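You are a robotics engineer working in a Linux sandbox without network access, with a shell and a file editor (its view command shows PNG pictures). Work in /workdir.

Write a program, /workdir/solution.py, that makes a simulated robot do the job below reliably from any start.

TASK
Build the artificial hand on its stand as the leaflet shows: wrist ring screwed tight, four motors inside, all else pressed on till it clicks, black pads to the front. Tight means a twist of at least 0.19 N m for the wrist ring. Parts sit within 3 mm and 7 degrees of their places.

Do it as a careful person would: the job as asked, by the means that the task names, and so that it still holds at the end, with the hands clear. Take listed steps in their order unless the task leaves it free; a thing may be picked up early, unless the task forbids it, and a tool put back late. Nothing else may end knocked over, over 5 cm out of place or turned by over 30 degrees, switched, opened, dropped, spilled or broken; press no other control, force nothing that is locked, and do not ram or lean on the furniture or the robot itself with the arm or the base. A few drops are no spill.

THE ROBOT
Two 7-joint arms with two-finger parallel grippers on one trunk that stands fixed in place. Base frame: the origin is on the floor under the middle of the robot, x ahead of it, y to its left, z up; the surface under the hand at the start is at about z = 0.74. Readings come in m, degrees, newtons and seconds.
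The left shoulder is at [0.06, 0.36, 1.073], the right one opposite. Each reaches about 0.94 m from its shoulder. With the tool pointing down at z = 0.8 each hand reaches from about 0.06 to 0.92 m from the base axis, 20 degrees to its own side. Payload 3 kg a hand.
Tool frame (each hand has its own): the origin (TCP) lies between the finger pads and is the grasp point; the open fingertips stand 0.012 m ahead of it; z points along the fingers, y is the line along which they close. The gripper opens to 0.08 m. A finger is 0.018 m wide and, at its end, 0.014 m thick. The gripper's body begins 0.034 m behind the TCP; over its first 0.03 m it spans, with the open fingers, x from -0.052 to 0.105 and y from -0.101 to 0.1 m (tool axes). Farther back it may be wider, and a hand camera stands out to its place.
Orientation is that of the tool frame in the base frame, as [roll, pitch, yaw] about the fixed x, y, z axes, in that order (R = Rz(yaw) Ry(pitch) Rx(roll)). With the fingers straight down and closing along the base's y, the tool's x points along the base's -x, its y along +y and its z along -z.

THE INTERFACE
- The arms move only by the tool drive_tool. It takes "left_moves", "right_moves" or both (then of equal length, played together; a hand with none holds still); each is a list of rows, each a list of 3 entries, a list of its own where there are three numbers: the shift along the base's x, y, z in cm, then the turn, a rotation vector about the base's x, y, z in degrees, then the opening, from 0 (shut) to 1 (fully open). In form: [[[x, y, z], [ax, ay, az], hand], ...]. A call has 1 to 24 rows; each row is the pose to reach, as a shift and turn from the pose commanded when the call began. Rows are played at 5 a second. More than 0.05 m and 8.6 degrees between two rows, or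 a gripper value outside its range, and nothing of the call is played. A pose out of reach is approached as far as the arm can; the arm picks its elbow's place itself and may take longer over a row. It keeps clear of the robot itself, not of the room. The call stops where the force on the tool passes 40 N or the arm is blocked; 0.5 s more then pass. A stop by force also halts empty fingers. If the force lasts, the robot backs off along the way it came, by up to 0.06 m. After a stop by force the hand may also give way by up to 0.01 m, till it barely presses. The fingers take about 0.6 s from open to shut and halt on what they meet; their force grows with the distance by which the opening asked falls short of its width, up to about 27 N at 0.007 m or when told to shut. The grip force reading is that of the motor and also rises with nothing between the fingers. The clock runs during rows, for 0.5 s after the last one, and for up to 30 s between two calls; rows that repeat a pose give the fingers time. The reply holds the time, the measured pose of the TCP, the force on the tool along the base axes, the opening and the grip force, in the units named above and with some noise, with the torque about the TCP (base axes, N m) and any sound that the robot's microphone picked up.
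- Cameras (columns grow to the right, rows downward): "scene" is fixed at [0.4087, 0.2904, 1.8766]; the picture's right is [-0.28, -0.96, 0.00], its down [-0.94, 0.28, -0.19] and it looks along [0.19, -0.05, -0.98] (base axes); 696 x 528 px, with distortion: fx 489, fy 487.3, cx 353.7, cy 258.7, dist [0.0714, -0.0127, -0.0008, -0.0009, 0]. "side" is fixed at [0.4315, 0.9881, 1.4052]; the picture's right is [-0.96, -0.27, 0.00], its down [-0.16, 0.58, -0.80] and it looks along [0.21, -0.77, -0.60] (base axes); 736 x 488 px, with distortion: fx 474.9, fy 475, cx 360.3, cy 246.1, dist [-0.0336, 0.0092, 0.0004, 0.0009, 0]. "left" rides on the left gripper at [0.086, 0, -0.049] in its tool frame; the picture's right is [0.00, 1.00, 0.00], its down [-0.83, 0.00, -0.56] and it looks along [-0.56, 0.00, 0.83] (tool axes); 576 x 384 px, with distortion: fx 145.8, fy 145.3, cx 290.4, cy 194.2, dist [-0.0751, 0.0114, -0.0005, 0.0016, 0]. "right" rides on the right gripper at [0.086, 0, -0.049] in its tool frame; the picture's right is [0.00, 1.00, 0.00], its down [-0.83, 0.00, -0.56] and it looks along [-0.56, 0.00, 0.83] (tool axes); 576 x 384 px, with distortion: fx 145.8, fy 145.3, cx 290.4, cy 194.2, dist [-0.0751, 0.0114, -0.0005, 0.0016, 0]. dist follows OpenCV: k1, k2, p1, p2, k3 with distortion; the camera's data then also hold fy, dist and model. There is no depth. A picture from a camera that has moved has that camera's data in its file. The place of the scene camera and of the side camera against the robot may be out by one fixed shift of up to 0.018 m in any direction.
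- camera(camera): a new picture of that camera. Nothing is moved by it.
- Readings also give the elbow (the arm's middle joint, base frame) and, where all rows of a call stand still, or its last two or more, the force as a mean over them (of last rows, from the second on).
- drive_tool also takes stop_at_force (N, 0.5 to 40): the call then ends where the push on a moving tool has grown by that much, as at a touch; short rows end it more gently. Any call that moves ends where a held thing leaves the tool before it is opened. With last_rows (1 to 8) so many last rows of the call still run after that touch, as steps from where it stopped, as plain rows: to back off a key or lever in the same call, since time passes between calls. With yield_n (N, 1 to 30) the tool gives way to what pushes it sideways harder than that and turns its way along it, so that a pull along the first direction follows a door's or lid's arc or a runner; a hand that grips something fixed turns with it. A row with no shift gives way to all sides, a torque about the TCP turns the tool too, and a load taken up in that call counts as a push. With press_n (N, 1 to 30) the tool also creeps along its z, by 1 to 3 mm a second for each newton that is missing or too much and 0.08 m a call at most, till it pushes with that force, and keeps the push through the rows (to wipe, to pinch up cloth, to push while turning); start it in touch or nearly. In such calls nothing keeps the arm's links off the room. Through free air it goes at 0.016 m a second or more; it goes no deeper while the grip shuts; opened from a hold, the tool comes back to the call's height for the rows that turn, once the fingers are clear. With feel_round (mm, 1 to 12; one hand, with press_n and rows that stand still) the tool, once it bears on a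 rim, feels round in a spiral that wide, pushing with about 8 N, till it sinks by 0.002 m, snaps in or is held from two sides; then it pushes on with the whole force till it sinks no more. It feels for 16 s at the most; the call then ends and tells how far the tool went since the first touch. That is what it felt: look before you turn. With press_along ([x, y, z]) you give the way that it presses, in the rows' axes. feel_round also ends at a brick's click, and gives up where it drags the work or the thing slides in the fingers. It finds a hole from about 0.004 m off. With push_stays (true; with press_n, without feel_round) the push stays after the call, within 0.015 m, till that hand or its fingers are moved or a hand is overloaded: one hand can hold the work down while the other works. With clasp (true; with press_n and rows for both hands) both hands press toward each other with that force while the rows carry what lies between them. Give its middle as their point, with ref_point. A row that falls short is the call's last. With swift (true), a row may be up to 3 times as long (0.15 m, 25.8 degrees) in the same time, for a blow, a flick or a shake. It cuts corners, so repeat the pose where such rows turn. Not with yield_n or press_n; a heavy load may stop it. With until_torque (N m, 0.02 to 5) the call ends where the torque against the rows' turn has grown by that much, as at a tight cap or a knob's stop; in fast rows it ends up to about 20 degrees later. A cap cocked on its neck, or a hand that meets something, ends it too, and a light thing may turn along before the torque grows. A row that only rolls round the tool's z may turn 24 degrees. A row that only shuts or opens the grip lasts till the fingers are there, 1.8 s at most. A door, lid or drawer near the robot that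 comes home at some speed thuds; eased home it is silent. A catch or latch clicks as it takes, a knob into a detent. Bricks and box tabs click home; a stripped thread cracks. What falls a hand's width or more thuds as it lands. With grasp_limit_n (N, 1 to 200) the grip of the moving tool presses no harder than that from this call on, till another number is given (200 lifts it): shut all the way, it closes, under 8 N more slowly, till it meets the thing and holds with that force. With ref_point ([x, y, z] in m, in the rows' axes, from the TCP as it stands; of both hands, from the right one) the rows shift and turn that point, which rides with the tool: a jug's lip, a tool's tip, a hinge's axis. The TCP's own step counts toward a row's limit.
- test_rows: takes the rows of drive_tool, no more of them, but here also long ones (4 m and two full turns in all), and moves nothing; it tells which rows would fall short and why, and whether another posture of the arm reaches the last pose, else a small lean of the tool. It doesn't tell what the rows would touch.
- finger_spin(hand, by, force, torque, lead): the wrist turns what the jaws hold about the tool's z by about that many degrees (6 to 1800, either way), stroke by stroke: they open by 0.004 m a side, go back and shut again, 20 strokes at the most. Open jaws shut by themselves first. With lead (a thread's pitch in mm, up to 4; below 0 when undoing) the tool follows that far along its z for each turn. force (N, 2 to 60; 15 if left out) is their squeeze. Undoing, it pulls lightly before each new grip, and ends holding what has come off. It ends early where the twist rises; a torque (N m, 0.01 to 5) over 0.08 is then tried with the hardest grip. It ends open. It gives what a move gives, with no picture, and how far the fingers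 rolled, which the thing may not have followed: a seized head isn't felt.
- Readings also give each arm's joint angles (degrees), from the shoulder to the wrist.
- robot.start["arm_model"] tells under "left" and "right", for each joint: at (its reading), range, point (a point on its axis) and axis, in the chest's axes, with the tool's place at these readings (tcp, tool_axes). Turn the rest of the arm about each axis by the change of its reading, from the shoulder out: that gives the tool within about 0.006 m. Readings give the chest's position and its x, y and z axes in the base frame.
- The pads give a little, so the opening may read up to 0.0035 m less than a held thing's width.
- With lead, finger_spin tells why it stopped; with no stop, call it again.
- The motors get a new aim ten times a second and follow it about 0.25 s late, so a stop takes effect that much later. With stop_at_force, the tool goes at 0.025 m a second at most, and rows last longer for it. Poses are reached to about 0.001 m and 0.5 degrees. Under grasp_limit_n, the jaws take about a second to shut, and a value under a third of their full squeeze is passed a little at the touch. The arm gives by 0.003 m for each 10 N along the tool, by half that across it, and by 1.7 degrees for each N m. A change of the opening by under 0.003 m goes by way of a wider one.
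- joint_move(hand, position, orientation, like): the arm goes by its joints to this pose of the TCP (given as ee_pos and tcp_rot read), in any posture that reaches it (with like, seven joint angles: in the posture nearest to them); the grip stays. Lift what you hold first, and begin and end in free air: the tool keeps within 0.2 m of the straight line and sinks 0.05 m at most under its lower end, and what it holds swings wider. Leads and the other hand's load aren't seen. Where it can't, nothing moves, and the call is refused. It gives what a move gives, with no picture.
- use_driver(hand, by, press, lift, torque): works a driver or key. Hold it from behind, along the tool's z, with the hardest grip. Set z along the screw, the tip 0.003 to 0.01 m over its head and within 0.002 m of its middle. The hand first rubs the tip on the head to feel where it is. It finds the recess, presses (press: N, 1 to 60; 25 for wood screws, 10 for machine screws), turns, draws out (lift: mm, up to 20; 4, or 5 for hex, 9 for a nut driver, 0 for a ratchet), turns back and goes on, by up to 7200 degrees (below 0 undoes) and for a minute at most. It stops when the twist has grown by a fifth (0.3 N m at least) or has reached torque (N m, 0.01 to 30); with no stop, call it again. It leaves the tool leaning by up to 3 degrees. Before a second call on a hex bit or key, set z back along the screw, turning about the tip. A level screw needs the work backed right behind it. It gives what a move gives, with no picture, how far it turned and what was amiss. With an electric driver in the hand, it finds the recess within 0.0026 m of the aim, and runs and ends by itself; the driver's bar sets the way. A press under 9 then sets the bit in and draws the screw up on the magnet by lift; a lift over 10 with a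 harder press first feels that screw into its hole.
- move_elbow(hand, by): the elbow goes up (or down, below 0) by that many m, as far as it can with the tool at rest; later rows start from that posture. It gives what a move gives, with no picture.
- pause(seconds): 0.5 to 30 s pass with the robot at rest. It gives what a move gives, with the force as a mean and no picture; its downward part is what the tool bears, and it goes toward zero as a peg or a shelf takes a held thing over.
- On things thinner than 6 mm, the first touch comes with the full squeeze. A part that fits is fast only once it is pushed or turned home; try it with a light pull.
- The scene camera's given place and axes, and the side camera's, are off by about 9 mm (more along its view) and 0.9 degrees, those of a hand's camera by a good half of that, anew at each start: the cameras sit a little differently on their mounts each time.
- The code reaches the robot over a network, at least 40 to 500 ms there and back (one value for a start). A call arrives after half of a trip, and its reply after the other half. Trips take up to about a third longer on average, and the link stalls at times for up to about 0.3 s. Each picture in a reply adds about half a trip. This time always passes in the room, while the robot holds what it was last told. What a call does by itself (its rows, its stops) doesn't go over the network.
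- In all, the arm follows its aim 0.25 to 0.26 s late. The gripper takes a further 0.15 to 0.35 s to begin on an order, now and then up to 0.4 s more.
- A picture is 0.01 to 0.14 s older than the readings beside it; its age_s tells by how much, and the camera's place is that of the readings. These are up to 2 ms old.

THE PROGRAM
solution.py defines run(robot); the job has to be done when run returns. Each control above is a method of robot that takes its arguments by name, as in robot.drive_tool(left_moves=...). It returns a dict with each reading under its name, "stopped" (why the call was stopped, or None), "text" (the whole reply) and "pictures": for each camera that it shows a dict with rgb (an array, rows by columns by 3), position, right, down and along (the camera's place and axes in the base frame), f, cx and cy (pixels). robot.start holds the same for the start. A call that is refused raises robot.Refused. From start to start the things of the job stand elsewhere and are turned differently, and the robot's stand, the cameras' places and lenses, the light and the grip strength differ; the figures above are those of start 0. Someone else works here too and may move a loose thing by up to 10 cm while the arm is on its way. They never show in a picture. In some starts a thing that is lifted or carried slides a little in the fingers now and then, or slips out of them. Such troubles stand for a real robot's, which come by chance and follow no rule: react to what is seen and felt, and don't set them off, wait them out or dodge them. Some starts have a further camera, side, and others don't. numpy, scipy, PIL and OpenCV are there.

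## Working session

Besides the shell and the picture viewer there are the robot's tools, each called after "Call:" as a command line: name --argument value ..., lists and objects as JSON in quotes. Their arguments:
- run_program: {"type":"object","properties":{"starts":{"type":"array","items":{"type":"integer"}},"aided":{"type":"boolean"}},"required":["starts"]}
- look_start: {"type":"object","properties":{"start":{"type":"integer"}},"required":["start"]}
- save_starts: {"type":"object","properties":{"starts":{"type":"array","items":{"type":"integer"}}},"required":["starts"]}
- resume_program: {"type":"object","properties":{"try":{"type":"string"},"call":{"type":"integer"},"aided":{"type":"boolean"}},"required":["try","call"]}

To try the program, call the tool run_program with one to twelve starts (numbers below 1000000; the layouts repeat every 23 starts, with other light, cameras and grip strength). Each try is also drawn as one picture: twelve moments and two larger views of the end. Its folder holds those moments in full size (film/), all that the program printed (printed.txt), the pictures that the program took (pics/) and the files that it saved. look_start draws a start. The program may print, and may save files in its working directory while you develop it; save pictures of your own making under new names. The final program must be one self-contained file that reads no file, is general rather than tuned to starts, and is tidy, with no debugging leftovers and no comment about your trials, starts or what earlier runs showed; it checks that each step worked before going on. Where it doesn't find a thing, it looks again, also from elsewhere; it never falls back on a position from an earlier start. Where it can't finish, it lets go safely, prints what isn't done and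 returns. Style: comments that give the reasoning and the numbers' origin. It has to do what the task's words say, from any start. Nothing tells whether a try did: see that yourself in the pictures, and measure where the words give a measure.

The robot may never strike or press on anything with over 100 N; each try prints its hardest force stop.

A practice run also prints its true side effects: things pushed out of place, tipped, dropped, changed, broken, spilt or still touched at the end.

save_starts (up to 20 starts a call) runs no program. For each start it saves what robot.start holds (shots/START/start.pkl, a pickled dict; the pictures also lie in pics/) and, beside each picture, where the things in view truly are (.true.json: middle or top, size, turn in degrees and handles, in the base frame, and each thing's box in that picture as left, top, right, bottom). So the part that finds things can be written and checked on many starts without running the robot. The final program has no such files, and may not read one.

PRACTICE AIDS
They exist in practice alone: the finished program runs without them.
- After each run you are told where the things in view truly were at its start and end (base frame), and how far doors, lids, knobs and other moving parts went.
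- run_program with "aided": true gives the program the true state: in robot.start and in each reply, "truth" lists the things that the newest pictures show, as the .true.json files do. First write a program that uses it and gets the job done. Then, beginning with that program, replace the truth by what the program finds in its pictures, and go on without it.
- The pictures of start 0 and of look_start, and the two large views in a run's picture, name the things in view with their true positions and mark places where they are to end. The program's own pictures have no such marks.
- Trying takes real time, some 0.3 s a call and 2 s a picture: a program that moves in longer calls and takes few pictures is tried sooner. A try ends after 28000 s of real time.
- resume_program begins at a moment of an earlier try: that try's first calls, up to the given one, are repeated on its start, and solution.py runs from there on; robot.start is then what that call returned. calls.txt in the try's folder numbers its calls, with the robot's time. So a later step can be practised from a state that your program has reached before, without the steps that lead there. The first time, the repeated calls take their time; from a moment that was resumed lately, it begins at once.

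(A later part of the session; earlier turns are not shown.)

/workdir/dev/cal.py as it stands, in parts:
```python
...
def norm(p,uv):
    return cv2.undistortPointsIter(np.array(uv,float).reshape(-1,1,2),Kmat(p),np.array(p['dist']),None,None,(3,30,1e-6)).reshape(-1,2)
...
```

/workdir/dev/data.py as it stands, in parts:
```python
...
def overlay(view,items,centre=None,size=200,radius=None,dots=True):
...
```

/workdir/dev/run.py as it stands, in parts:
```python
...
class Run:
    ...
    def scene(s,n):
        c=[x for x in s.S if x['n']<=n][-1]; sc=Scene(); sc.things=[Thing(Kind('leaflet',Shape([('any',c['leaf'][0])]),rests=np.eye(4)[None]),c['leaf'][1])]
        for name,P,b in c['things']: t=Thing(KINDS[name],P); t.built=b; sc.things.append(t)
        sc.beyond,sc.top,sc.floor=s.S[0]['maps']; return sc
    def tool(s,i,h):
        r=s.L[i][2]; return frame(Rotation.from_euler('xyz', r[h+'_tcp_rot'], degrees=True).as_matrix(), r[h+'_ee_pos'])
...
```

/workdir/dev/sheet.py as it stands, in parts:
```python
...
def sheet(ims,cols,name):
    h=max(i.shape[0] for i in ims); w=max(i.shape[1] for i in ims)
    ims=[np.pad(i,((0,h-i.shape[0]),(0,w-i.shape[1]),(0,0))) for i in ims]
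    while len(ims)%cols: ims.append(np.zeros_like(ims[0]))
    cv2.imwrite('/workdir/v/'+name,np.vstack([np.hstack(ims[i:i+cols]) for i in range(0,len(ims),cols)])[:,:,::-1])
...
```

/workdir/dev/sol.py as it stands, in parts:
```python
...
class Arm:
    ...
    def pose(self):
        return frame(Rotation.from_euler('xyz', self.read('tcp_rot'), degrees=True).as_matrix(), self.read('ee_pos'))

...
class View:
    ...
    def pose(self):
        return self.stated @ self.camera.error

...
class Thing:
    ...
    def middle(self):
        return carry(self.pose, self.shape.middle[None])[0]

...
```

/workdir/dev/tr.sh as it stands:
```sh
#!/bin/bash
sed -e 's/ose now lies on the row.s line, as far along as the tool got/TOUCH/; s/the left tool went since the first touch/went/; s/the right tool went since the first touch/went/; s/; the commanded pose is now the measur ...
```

```bash
cd /workdir/dev; export OMP_NUM_THREADS=1; cat calls.py; python calls.py 031_start67 244 258 x; ./tr.sh 031_start67 | grep -A12 "MOVE . fingertip.*0.76 0.12"; python - <<'EOF'
from run import *
R=Run('031_start68')
n,k,r=R.L[282]; P=R.tool(281,'left') if 'left_ee_pos' in R.L[281][2] else None
print(n, r['text'][:900])
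for row in k['left_moves']: print((P[:3,3]*1e3+np.array(row[0])*10).round(1), np.round(row[1],1), row[2])
EOF
```

```text
"calls.py tag from to name: readings and the truth of the named thing per call"
from data import *
path=sorted(glob.glob(f'/workdir/runs/{sys.argv[1]}*'))[0]; L=log(path); rd=L[0][2]; h='left'
for i,(n,k,r) in enumerate(L[:int(sys.argv[3])+1]):
    if 'left_ee_pos' in r: rd=r
    h=k.get('hand') or k.get('camera') or ('left' if 'left_moves' in k else 'right')
    if i<int(sys.argv[2]) or h not in('left','right'): continue
    T=frame(Rotation.from_euler('xyz', rd[h+'_tcp_rot'], degrees=True).as_matrix(), rd[h+'_ee_pos'])
    ts=[t for t in r.get('truth') or [] if sys.argv[4] in t['name']]; t=min(ts,key=lambda t:np.linalg.norm(t['centre']-T[:3,3]),default=None)
    print(i,'%.1f'%rd['time'],n[:5],h[0],len(k.get(h+'_moves',[])),{a:b for a,b in k.items() if 'moves' not in a and 'along' not in a and a!='camera'} or '',(T[:3,3]*1e3).round(1),'%.0f/%.0f'%(lean_and_heading(T)[1],lean_of(T)),'w %.1f g %.0f'%(rd[h+'_width']*1e3,rd[h+'_gripper_force']),'F',rd[h+'_ft_force'],r.get('heard',''),(str(r.get('stopped'))[:70] if r.get('stopped') else ''),[(x,str(r[x])[:150]) for x in r if 'reach' in x] or '',t and (t['centre'],t['yaw'],t['tilt'],carry(inverse(T),np.array([t['centre']]))[0].round(4)*1e3))
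244 555.4 drive l 1  [760.7 129.6 933.5] -0/0 w 17.8 g 24 F [-0.1, 0.7, -0.4]    None
245 556.5 drive l 4 {'stop_at_force': 3} [760.8 128.5 929.3] -0/0 w 17.8 g 24 F [-1.0, 0.2, -0.3]  stopped in row 3 (left hand): the force on the tool changed by as much  None
246 559.9 drive l 4 {'press_n': 5, 'feel_round': 4} [760.  128.2 921.5] -0/0 w 17.8 g 24 F [0.7, 0.6, 1.5]  stopped in row 4 (left hand): it sank and bears again, or is held from  None
247 561.2 drive l 4 {'press_n': 10} [760.3 128.2 920.7] 0/0 w 17.8 g 24 F [-3.0, 0.5, 10.7]    None
248 562.6 drive l 4 {'press_n': 16} [760.4 128.1 920.5] 0/1 w 17.8 g 24 F [-5.2, -0.2, 15.5]    None
249 564.0 drive l 4 {'press_n': 22} [760.4 128.1 920.4] 0/1 w 17.8 g 24 F [-8.2, 1.5, 21.8]    None
250 565.2 drive l 3  [760.2 128.  923.2] 0/0 w 17.8 g 24 F [-0.3, -0.4, -0.2]    None
251 567.2 drive l 7  [758.5 128.2 941.1] 0/0 w 17.8 g 24 F [-0.3, 0.8, -0.2]    None
252 567.2 camer l 0  [758.5 128.2 941.1] 0/0 w 17.8 g 24 F [-0.3, 0.8, -0.2]    None
253 568.4 drive l 1  [760.9 128.6 932.1] 0/0 w 17.8 g 24 F [-0.4, 0.7, 0.2]    None
254 569.6 drive l 4 {'stop_at_force': 3} [760.1 128.7 928.7] 0/0 w 17.8 g 24 F [-0.2, -0.6, -0.6]  stopped in row 3 (left hand): the force on the tool changed by as much  None
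255 572.3 drive l 4 {'press_n': 5, 'feel_round': 4} [760.1 128.7 920.5] 0/0 w 17.8 g 24 F [-0.6, -0.9, -0.4] snap stopped in row 4 (left hand): it sank and bears again, or is held from  None
256 573.5 drive l 1  [760.1 128.9 920.6] 0/0 w 29.7 g 0 F [1.2, 0.4, -0.4] pop   None
257 574.6 drive l 3  [760.1 128.6 952. ] 0/0 w 29.7 g 0 F [0.4, -0.3, 0.5]    None
258 575.7 drive l 1  [758.7 127.4 971.8] 0/0 w 29.7 g 0 F [-0.4, 0.6, -0.9]    None
 300 640.0 MOVE l fingertip [ 0.758 -0.11 0.762] z0 pick 174/22 o20 put -88/22 o20 tcp[-0. -2. 25.] w19 c1.8 -> [0.76 0.129 0.935]
 304 650.8 confirm moved [ 0.5 -0.8 0. 0. -0. -0.4] E [ 0.2 0.6 -0.2] yaw 1.6 tilt 0.0/0
 306 654.3 {'sf': 4} pos [ 756.3 -112.4 764.5] F [0.5, -0.5, 0.9] w 39.5 
 309 656.7 held moved [-0.1 0.5 -0.3 -0. -0. 0. ] E [-0.6 -0.6 0.2] yaw 0.4 tilt 0.2/1 | plan E [-0.7 -0. 0.5] yaw 0.4 tilt 0.2/1
 309 656.7 picked w 19.2
 311 661.2 held moved [-0.1 -0. -0.2 -0. -0. 0. ] E [ 0.2 -0.8 -0.9] yaw 0.0 tilt 0.2/1 | plan E [ 0.2 -0.9 -0.7] yaw 0.0 tilt 0.2/1
 313 663.9 {'sf': 3} pos [757.1 127.2 963.9] F [0.5, 0.5, -0.9] w 19.2 TOUCH snap
 313 663.9 touch - home [-0.2 -0.8 4.4] home [757.3 128. 959.5]
 315 666.0 let go E [-0. 0.7 -2.4] yaw 0.1 tilt 0.0/0
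 315 666.0 STAGE r fingertip [ 0.804 -0.095 0.762] z0 pick 27/13 o20 put 106/13 o20 tcp[-0. -2. 25.] w19 c4.5 -> [0.733 0.011 0.74 ]
 316 674.4 parked left [ 15. 39. 12. 75. -31. 70. -52.] [-11. 12. -5. 101. -4. 86. -14.]
 318 680.0 confirm moved [ 0.3 0.6 -0. 0. -0. -0.6] E [ 0.7 -0.6 -0.2] yaw 0.3 tilt 0.0/0
 320 683.5 {'sf': 4} pos [804.4 -97.3 761.7] F [0.4, -0.3, 0.4] w 39.1 
drive_tool time: 686.7
left_ee_pos: [0.7612, 0.1889, 0.9469]
left_tcp_rot: [179.5, -4.9, -90.5]
left_ft_force: [-2.1, 0.0, 1.7]
left_torque: [0.04, 0.04, 0.01]
left_width: 0.0194
left_gripper_force: 40.7
left_joint angles: [24.6, 38.6, -15.7, 82.1, 16.8, 60.8, 93.4]
left_elbow: [0.305, 0.2698, 1.2696]
right_ee_pos: [0.5777, -0.5193, 1.0601]
right_tcp_rot: [179.7, -19.9, -179.7]
right_ft_force: [0.5, 0.8, 0.5]
right_torque: [0.01, 0.01, 0.01]
right_width: 0.0801
right_gripper_force: 0.1
right_joint angles: [-21.5, 11.3, 6.7, 103.0, -6.1, 85.1, -13.3]
right_elbow: [0.199, -0.4012, 1.3665]
left joints allow a turn about the tool's z of: [330.0, -30.0]
chest position: [-0.0002, 0.0, 1.073]
chest axes: [[1.0, 0.0, 0.0001], [0.0, 1.0, 0.0], [-0.0001, 0.0, 1.0]]
stops so far: 1, the hardest at 40 N
stopped in row 18 (left hand): the force on the tool passed its limit at 40 N (the readings are from after tTraceback (most recent call last):
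  File "<stdin>", line 5, in <module>
TypeError: 'NoneType' object is not subscriptable
```

View /workdir/runs/031_start66/film.png

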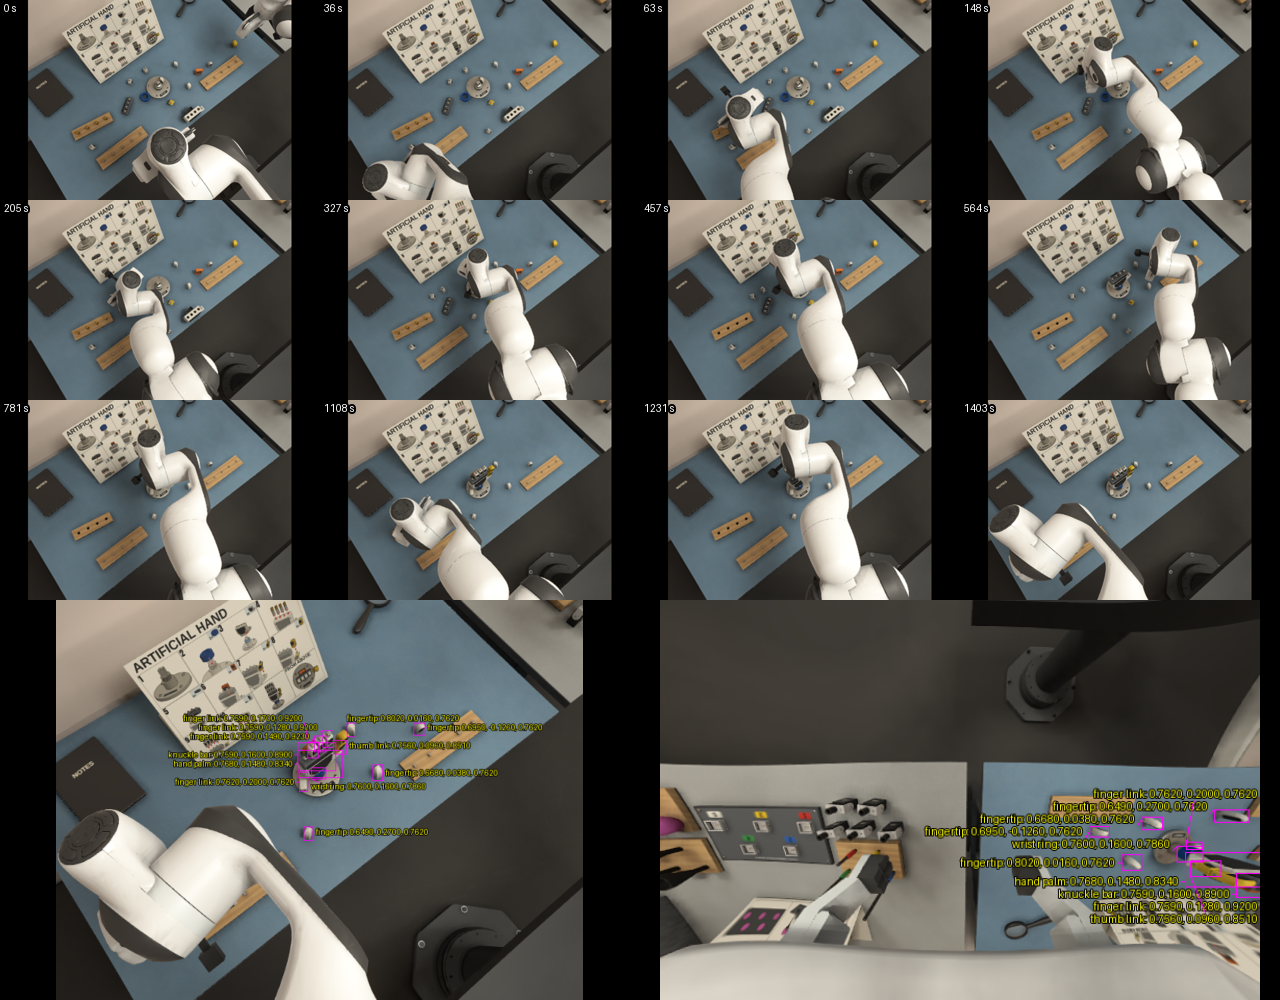

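```bash
cd /workdir/dev; export OMP_NUM_THREADS=1; for d in ../runs/02[0-9]_* ../runs/03*; do t=$(basename $d); [ -f $d/trace.txt ] || continue; n=$(grep -c "picked w" $d/trace.txt); echo "== $t picks $n drops $(grep -c DROP $d/trace.txt)"; ./tr.sh $t 2>/dev/null | grep -A14 "ng left the tool\|DROP" | grep "ng left\|DROP\|search found\|travel the\|pick the" | cut -c1-150 | head -12; done > slips.log; wc slips.log; grep -v "DROP" slips.log | head -150
```

```text
 132 1255 7318 slips.log
== 020_start2 picks 0 drops 0
== 021_start2 picks 8 drops 0
== 022_start2 picks 29 drops 0
== 023_start27 picks 23 drops 0
== 023_start28 picks 21 drops 0
== 023_start33 picks 23 drops 0
== 026_start26 picks 0 drops 0
== 026_start29 picks 31 drops 0
== 026_start32 picks 20 drops 0
== 026_start36 picks 24 drops 0
 269 727.0 {} pos [731.2 250.8 793.3] F [0.5, -0.1, -0.2] [0.22, 0.21, 0.12] w 0.0 ng left the tool 
 277 746.3 search found [('finger link', [0.765, 0.279, 0.749], '?')] missing
 284 770.7 search found [('finger link', [0.765, 0.279, 0.749], '?')] missing
== 026_start38 picks 0 drops 0
== 026_start40 picks 1 drops 0
== 026_start41 picks 28 drops 0
 226 607.1 {} pos [ 766.7 -176.7 816.2] F [-0.8, -0.3, -0.3] w 0.0 ng left the tool 
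 235 627.2 search found [('thumb tip', [0.783, -0.217, 0.751], '')] missing
== 026_start46 picks 16 drops 0
 319 831.4 {} pos [636.5 388.2 797. ] F [0.7, -2.4, -0.9] w 0.1 ng left the tool 
 328 854.7 search found [('finger link', [0.636, 0.457, 0.758], '?')] missing
 335 876.4 search found [('finger link', [0.635, 0.457, 0.759], '?')] missing
== 027_start24 picks 25 drops 0
== 027_start26 picks 7 drops 0
 133 358.7 {} pos [776.7 204. 882.3] F [0.0, -1.2, 1.0] w 0.2 ng left the tool 
 133 358.7 !! travel the palm slipped out
 142 376.7 search found [('palm', [0.871, 0.247, 0.767], '')] missing
== 027_start30 picks 22 drops 0
== 027_start38 picks 3 drops 0
 106 320.7 {} pos [758.5 108.9 898.4] F [0.6, -0.6, -0.6] w 0.1 ng left the tool 
 106 320.7 !! travel the palm slipped out
 114 336.4 search found missing ['palm']
 124 364.7 search found missing ['palm']
 172 446.8 search found missing ['palm']
 221 537.6 search found missing ['palm']
== 027_start40 picks 26 drops 0
 147 409.1 {} pos [807.6 188.9 925.7] F [-0.2, -2.4, 0.3] w 0.0 ng left the tool 
 147 409.1 !! travel the motor slipped out
 155 425.5 search found [('motor', [0.78, 0.336, 0.746], '')] missing
== 027_start46 picks 23 drops 0
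== 028_start26 picks 17 drops 4
 89 202.2 {} pos [728.5 29.8 801.7] F [-0.9, 0.1, 0.0] [-0.96, -0.12, -0.57] w 0.0 ng left the tool 
 89 202.2 !! travel the battery slipped out
 97 213.7 search found [('battery', [0.8, 0.045, 0.763], '')] missing
 106 234.6 !! travel the thumb tip slipped out
 115 251.6 search found [('thumb tip', [0.804, -0.029, 0.75], '')] missing
 142 393.4 !! travel the palm slipped out
 150 409.0 search found [('palm', [0.81, 0.282, 0.777], '')] missing
 188 476.1 {} pos [745.2 218.3 926.8] F [0.3, -0.6, -1.1] w 0.3 ng left the tool 
 188 476.1 !! travel the motor slipped out
 197 493.5 search found [('motor', [0.715, 0.304, 0.746], '')] missing
== 028_start31 picks 29 drops 6
 97 294.5 !! travel the palm slipped out
 105 311.4 search found missing ['palm']
 112 331.7 search found [('palm', [0.72, 0.067, 0.797], '?')] missing
 116 342.2 search found missing ['palm']
 271 634.8 !! travel the motor slipped out
 279 652.2 search found [('motor', [0.715, 0.373, 0.759], '')] missing
 357 787.0 !! travel the thumb tip slipped out
 366 809.5 search found [('thumb tip', [0.557, -0.218, 0.758], '')] missing
== 028_start34 picks 13 drops 1
 81 169.8 !! travel the wrist ring slipped out
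 89 184.1 search found [('wrist ring', [0.681, 0.271, 0.75], '')] missing
== 028_start35 picks 8 drops 1
 171 402.6 !! travel the knuckle bar slipped out
 181 424.7 search found missing ['knuckle bar']
 190 446.5 search found [('knuckle bar', [0.907, 0.159, 0.758], '')] missing
 199 464.5 search found [('knuckle bar', [0.907, 0.158, 0.758], '')] missing
 207 478.9 search found [('knuckle bar', [0.907, 0.158, 0.758], '')] missing
== 028_start37 picks 10 drops 3
 85 291.6 !! travel the palm slipped out
 93 302.9 search found [('palm', [0.791, 0.314, 0.767], '')] missing
 162 447.4 !! travel the motor slipped out
 170 464.3 search found [('motor', [0.848, 0.448, 0.769], '')] missing
 208 545.3 !! travel the knuckle bar slipped out
 216 562.3 search found [('knuckle bar', [0.693, -0.063, 0.752], '?'), ('fingertip', [0.63, 0.066, 0.749], '')] missing
 224 585.6 search found [('knuckle bar', [0.698, -0.061, 0.752], '')] missing
 239 625.2 search found [('knuckle bar', [0.705, -0.095, 0.752], '')] missing
== 028_start39 picks 13 drops 6
 67 175.5 !! travel the palm slipped out
 76 197.9 search found [('palm', [0.64, 0.185, 0.777], '')] missing
 100 251.0 !! travel the knuckle bar slipped out
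 109 269.9 search found [('knuckle bar', [0.764, -0.074, 0.758], '')] missing
 119 297.8 !! travel the wrist ring slipped out
 127 313.9 search found missing ['wrist ring']
 136 340.3 search found missing ['wrist ring']
 185 432.5 search found missing ['wrist ring']
 234 528.3 search found missing ['wrist ring']
== 029_start0 picks 0 drops 0
== 030_start52 picks 31 drops 0
 474 1004.9 {} pos [688.1 74.1 772.4] F [0.8, 1.2, 1.3] [1.93, -2.69, -0.26] w 0.2 ng left the tool pop
 474 1004.9 !! travel the fingertip slipped out
 488 1039.2 search found [('fingertip', [0.692, 0.1, 0.749], '?')] missing
 497 1066.6 search found [('fingertip', [0.674, 0.077, 0.749], '')] missing
== 030_start54 picks 23 drops 0
== 030_start57 picks 20 drops 0
== 030_start58 picks 20 drops 0
 102 284.8 {} pos [769.7 168.8 901.1] F [0.5, 2.8, -0.1] w 24.5 ng left the tool pop
 102 284.8 !! travel stopped in row 5 (left hand): the held thing left the tool
 102 284.8 !! pick stopped in row 5 (left hand): the held thing left the tool
== 030_start60 picks 23 drops 0
== 030_start61 picks 20 drops 0
== 031_start62 picks 24 drops 0
== 031_start65 picks 22 drops 0
== 031_start66 picks 21 drops 0
 225 498.8 {} pos [790.5 162.1 969.6] F [0.7, -1.1, 0.0] w 0.0 ng left the tool thud
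 225 498.8 !! travel the battery slipped out
 236 523.4 search found [('battery', [0.746, 0.064, 0.763], '')] missing
 309 661.2 {} pos [753.8 132.7 950.6] F [0.2, 0.2, 0.3] w 0.1 ng left the tool thud
 309 661.2 !! travel the finger link slipped out
 322 689.2 search found [('finger link', [0.764, 0.2, 0.761], '?')] missing
 331 713.5 search found missing ['finger link']
== 031_start67 picks 23 drops 0
== 031_start68 picks 23 drops 0
== 031_start72 picks 30 drops 0
 400 854.9 {} pos [764.9 250. 931.9] F [-1.3, -2.4, 1.9] w 0.1 ng left the tool 
 400 854.9 !! travel the finger link slipped out
 408 870.9 search found [('finger link', [0.816, 0.348, 0.75], '')] missing
```

```bash
cd /workdir/dev; export OMP_NUM_THREADS=1; python - <<'EOF'
from run import *
R=Run('031_start68')
n,k,r=R.L[282]; P=R.tool(280,'left')
print(r['text'][900:1500])
for row in k['left_moves']: print((P[:3,3]*1e3+np.array(row[0])*10).round(1), np.round(row[1],1), row[2])
print(R.L[280][2]['left_joint angles'],R.L[280][2]['time'],r['time'])
sc=R.scene(280)
for t in sc.things: print(t.kind.name,t.middle.round(3),round(t.top,3),t.built)
print(sc.things[0].pose, sc.things[0].shape.corners)
EOF
```

```text
he stop); the commanded pose is now the measured one
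[765.9 612.4 792.8] [ 0.2 -0.3  5.8] 0.0
[765.4 579.9 803.3] [ 0.3 -0.5 11.6] 0.0
[764.9 547.5 803.3] [ 0.4 -0.7 17.4] 0.0
[764.4 515.  803.3] [ 0.4 -0.9 23.2] 0.0
[763.8 482.6 803.3] [ 0.5 -1.  29. ] 0.0
[763.3 450.2 803.3] [ 0.5 -1.1 34.8] 0.0
[762.8 417.7 824.1] [ 0.4 -1.1 40.6] 0.0
[762.3 385.3 849.1] [ 0.4 -1.1 46.4] 0.0
[761.8 352.8 874.1] [ 0.3 -1.  52.2] 0.0
[761.3 320.4 899.1] [ 0.3 -0.9 58. ] 0.0
[760.8 288.  924.1] [ 0.2 -0.8 63.8] 0.0
[760.3 255.5 949.1] [ 0.  -0.5 69.6] 0.0
[759.8 223.1 974.1] [-0.1 -0.3 75.4] 0.0
[759.2 190.6 986.9] [-0.2  0.  81.2] 0.0
[759.2 190.6 986.9] [-0.2  0.  81.2] 0.0
[759.2 190.6 962.9] [-0.2  0.  81.2] 0.0
[759.2 190.6 938.9] [-0.2  0.  81.2] 0.0
[759.2 190.6 938.9] [-0.2  0.  81.2] 0.0
[759.2 190.6 938.9] [-0.2  0.  81.2] 0.0
[-17.3, 64.5, -7.7, 57.3, 6.4, 63.4, -15.2] 681.7 686.7
leaflet [1.027 0.207 0.89 ] 1.04 False
stand [0.76  0.16  0.777] 0.814 False
finger link [0.768 0.64  0.765] 0.79 False
fingertip [ 0.707 -0.118  0.749] 0.76 False
fingertip [0.594 0.166 0.762] 0.784 False
fingertip [ 0.888 -0.213  0.762] 0.784 False
fingertip [ 0.716 -0.22   0.762] 0.784 False
wrist ring [0.76  0.16  0.786] 0.796 True
palm [0.769 0.147 0.833] 0.871 True
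motor [0.76  0.128 0.866] 0.883 True
motor [0.76  0.149 0.866] 0.883 True
motor [0.76  0.17  0.866] 0.883 True
motor [0.76  0.191 0.866] 0.883 True
knuckle bar [0.759 0.16  0.889] 0.908 True
battery [0.786 0.16  0.856] 0.879 True
thumb link [0.756 0.096 0.85 ] 0.872 True
thumb tip [0.755 0.089 0.88 ] 0.898 True
finger link [0.759 0.128 0.92 ] 0.945 True
finger link [0.759 0.149 0.923] 0.948 True
finger link [0.759 0.17  0.92 ] 0.945 True
[[ 0.9804 -0.1969  0.      0.9082]
 [ 0.1969  0.9804  0.      0.1715]
 [ 0.      0.      1.      0.74  ]
 [ 0.      0.      0.      1.    ]] [[-0.003  -0.2056  0.    ]
 [ 0.1687 -0.2056  0.3   ]
 [ 0.25   -0.2056  0.    ]
 [-0.003   0.2284  0.    ]
 [ 0.1687  0.2284  0.3   ]
 [ 0.25    0.2284  0.    ]]
```

```bash
cd /workdir/dev; export OMP_NUM_THREADS=1; cat sheet.py; cat > t.py <<'EOF'
from run import *
R=Run('031_start66')
ids=[i for i in R.V if 309<i<=331]; print(ids)
c=np.array([0.762,0.2,0.762])
ims=[]
for i in ids:
    v=R.V[i]; im=overlay(v,[],centre=c,size=330,radius=0.07,dots=False); cv2.putText(im,'%d d%.0f'%(i,1e3*np.linalg.norm(v.pose[:3,3]-c)),(2,14),0,0.5,(255,255,0),1); ims.append(im); print(i,(v.pose[:3,3]-c).round(3))
sheet(ims,4,'a.png')
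print([t for t in R.L[ids[0]][2]['truth'] if t['name']=='finger link' and t['centre'][2]<0.8])
EOF
python t.py
```

```text
import sys,pickle,cv2,numpy as np
def sheet(ims,cols,name):
    h=max(i.shape[0] for i in ims); w=max(i.shape[1] for i in ims)
    ims=[np.pad(i,((0,h-i.shape[0]),(0,w-i.shape[1]),(0,0))) for i in ims]
    while len(ims)%cols: ims.append(np.zeros_like(ims[0]))
    cv2.imwrite('/workdir/v/'+name,np.vstack([np.hstack(ims[i:i+cols]) for i in range(0,len(ims),cols)])[:,:,::-1])
def crop(p,box,k,tag=None):
    x0,y0,x1,y1=box
    im=cv2.resize(np.ascontiguousarray(p["rgb"][y0:y1,x0:x1][::-1,::-1]),None,fx=k,fy=k,interpolation=cv2.INTER_CUBIC)
    cv2.putText(im,tag if tag is not None else p.get('tag',''),(5,18),0,0.6,(255,255,0),1); return im
def ortho(p,C,o,ex,ey,xr,yr,res,grid=10,tag=''):
    "plane o+a*ex+b*ey, a right, b up, ranges in mm"
    from cal import proj
    a=np.arange(xr[0],xr[1],res); b=np.arange(yr[1],yr[0],-res)
    X=np.array(o)+a[None,:,None]*1e-3*np.array(ex)+b[:,None,None]*1e-3*np.array(ey)
    Xc=(X-C[:3,3])@C[:3,:3]
    uv=proj(p,C,X).astype(np.float32); uv[(Xc[...,2]<0.3*np.linalg.norm(Xc,axis=-1))]=-9
    im=cv2.remap(p['rgb'],uv[...,0],uv[...,1],cv2.INTER_CUBIC)
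    im=np.clip(255*(im/255.)**0.75,0,255).astype(np.uint8)
    if grid:
        for u in np.arange(np.ceil(xr[0]/grid)*grid,xr[1],grid):
            x=int(round((u-xr[0])/res)); cv2.putText(im,'%d'%u,(x-8,im.shape[0]-3),0,0.33,(255,255,0),1)
            for v in np.arange(np.ceil(yr[0]/grid)*grid,yr[1],grid):
                y=int(round((yr[1]-v)/res)); cv2.circle(im,(x,y),1,(255,0,0),-1)
                cv2.putText(im,'%d'%v,(0,y+3),0,0.33,(255,255,0),1)
    cv2.putText(im,tag,(25,14),0,0.5,(0,255,0),1)
    return im
[313, 315, 317, 322, 327, 329, 331]
313 [-0.017  0.031  0.144]
315 [-0.16   0.083  0.127]
317 [-0.185 -0.068  0.128]
322 [-0.068 -0.094  0.133]
327 [0.069 0.058 0.186]
329 [-0.044  0.076  0.176]
331 [-0.066 -0.059  0.195]
[{'name': 'finger link', 'centre': [0.851, 0.37, 0.765], 'size': [0.018, 0.02, 0.05], 'yaw': -30.0, 'tilt': 0, 'foot_top_z': [0.74, 0.79]}, {'name': 'finger link', 'centre': [0.706, 0.576, 0.765], 'size': [0.018, 0.02, 0.05], 'yaw': 10.0, 'tilt': 0, 'foot_top_z': [0.74, 0.79]}, {'name': 'finger link', 'centre': [0.762, 0.2, 0.762], 'size': [0.018, 0.02, 0.05], 'yaw': 55.0, 'tilt': 90, 'foot_top_z': [0.752, 0.772]}, {'name': 'finger link', 'centre': [0.851, 0.31, 0.765], 'size': [0.018, 0.02, 0.05], 'yaw': 15.0, 'tilt': 0, 'foot_top_z': [0.74, 0.79]}]
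```

View /workdir/v/a.png

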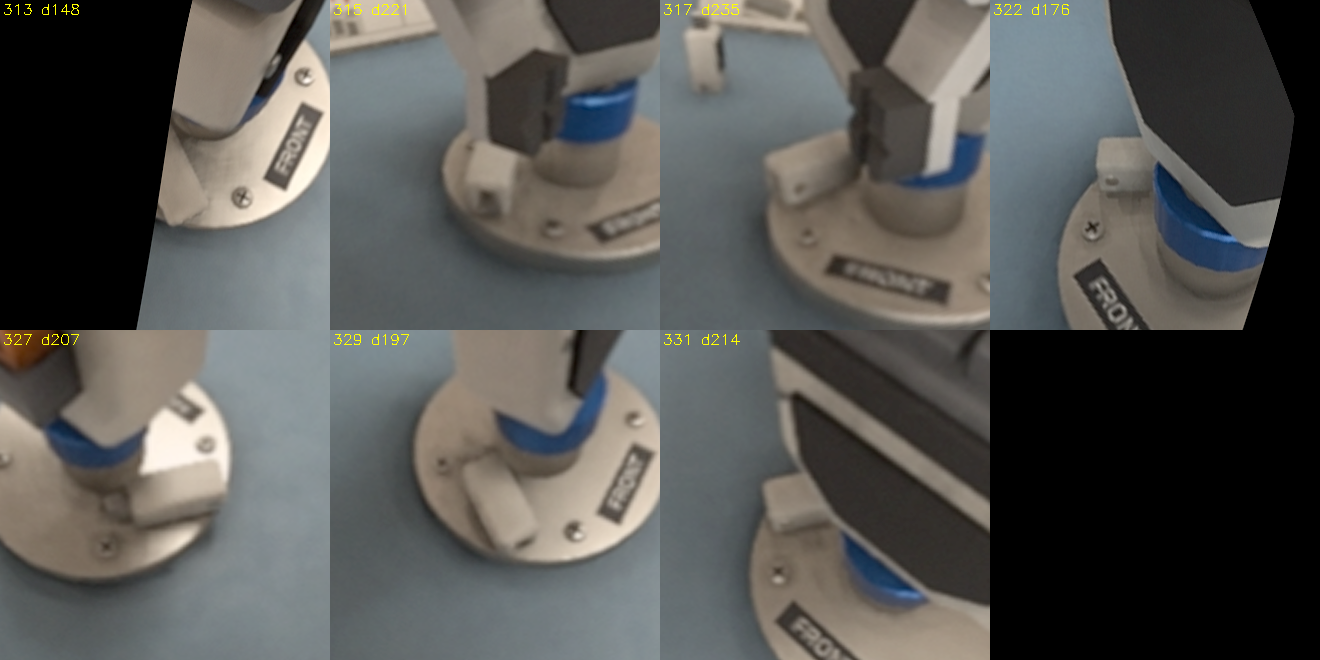

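```bash
cd /workdir/dev; cat drops.py ed.py
```

```text
"drops.py verbose from to [kind]: planner completeness for parts dropped at random"
from kin import *
import io,contextlib
_C={}
def scene_of(st):
    if st not in _C: link,arms,cams,V,sc=cached(st); _C[st]=(link.robot.start,sc); [setattr(t,'views',[]) for t in sc.things]
    start,s0=_C[st]; sc=Scene(); sc.floor,sc.top,sc.beyond=s0.floor,s0.top,s0.beyond; sc.things=[Thing(t.kind,t.pose.copy()) for t in s0.things]; return start,sc
def setup(seed,only=None):
    rng=np.random.default_rng(seed); st=int(rng.choice([0,2,3,4,5,6,7,9,12,13,17,19,22])); start,sc=scene_of(st)
    R=Fake(start); j=KJob(R); R.job=j; j.scene=j.planner.scene=sc; j.log=[]; j.gone=[]; j.cur=None
    for c in j.cameras.values(): c.shoot=NoView
    stand=sc.of_kind('stand')[0]; j.origin=stand.pose@PALM_ON_STAND
    name=only or rng.choice([n for n in KINDS if n!='stand']); ks=[i for i,s in enumerate(j.steps) if s.kind.name==name]; k=int(rng.choice(ks))
    for s in j.steps[:k]:
        t=[t for t in sc.loose if t.kind is s.kind][0]; t.pose=j.origin@s.place; t.built=True
    j.done=k; t=[t for t in sc.loose if t.kind.name==name][0]
    for o in list(sc.loose):  # those in the way were moved before
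        if o is not t and np.linalg.norm((o.middle-stand.middle)[:2])<0.13: sc.things.remove(o)
        o.cleared=True
    low=Room(sc.floor,[Thing(Kind('plate',Shape([('any',rod(0,12,59.5,sides=40))]),rests=np.eye(4)[None]),stand.pose)])
    while True:
        r=rng.integers(len(t.kind.rests)); a=rng.uniform(0,2*np.pi); d=rng.uniform(0.03,0.2)
        P=shift(*(stand.pose[:3,3]+d*np.array([np.cos(a),np.sin(a),0])))@about('z',rng.uniform(0,360))@t.kind.rests[r]
        base=look_up(low.widened(0),P[:3,3]+P[:3,:3]@t.shape.middle); P=raised(P,base-TABLE); t.pose=P
        if low.lift(P[None],t.kind.skin[0],0)[0]<1e-3 and not any(overlap(t,o) or (o.shape.depth_inside(carry(inverse(o.pose)@P,t.kind.skin[0]))>0).any() for o in sc.others(t)): break
    return j,R,t,ks[ks.index(k):],f'{seed} L{st} {name} k{k} rest{r} d{d:.3f} at {t.middle[:2].round(3)} rel {(carry(inverse(stand.pose),t.middle[None])[0][:2]*1e3).round()}'
def trial(seed,verbose,only=None):
    j,R,t,ks,tag=setup(seed,only); t0=time.time(); ok=True; out=io.StringIO()
    with contextlib.redirect_stdout(out):
        try:
            for a in j.arms: j.park(a)
            for k in ks:
                j.carry_out(j.steps[k]); j.done+=1
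                if t.built: break
        except Trouble as e: ok=False
    mine=[d for f,c,d in j.log if t.kind.name in d]
    print('ok  ' if ok else 'FAIL',tag,'moves',len(j.log)-(j.done-ks[0]),'shoves',sum('SHOVE' in d for d in mine),'skews',sum('SKEW' in d for d in mine),'cpu %.0f'%(time.time()-t0),set(out.getvalue().splitlines()) or '',*['\n      ! '+n for n in R.notes],flush=True)
    if verbose:
        for f,c,d in j.log: print('    ',d)
    return j
if __name__=='__main__':
    for seed in range(int(sys.argv[2]),int(sys.argv[3])): trial(seed,int(sys.argv[1]),*sys.argv[4:])
def sub(f,a,b):
    f='/workdir/src/'+[x for x in __import__('os').listdir('/workdir/src') if x.startswith(str(f))][0]
    s=open(f).read(); assert s.count(a)==1,(f,a,s.count(a)); open(f,'w').write(s.replace(a,b))
```

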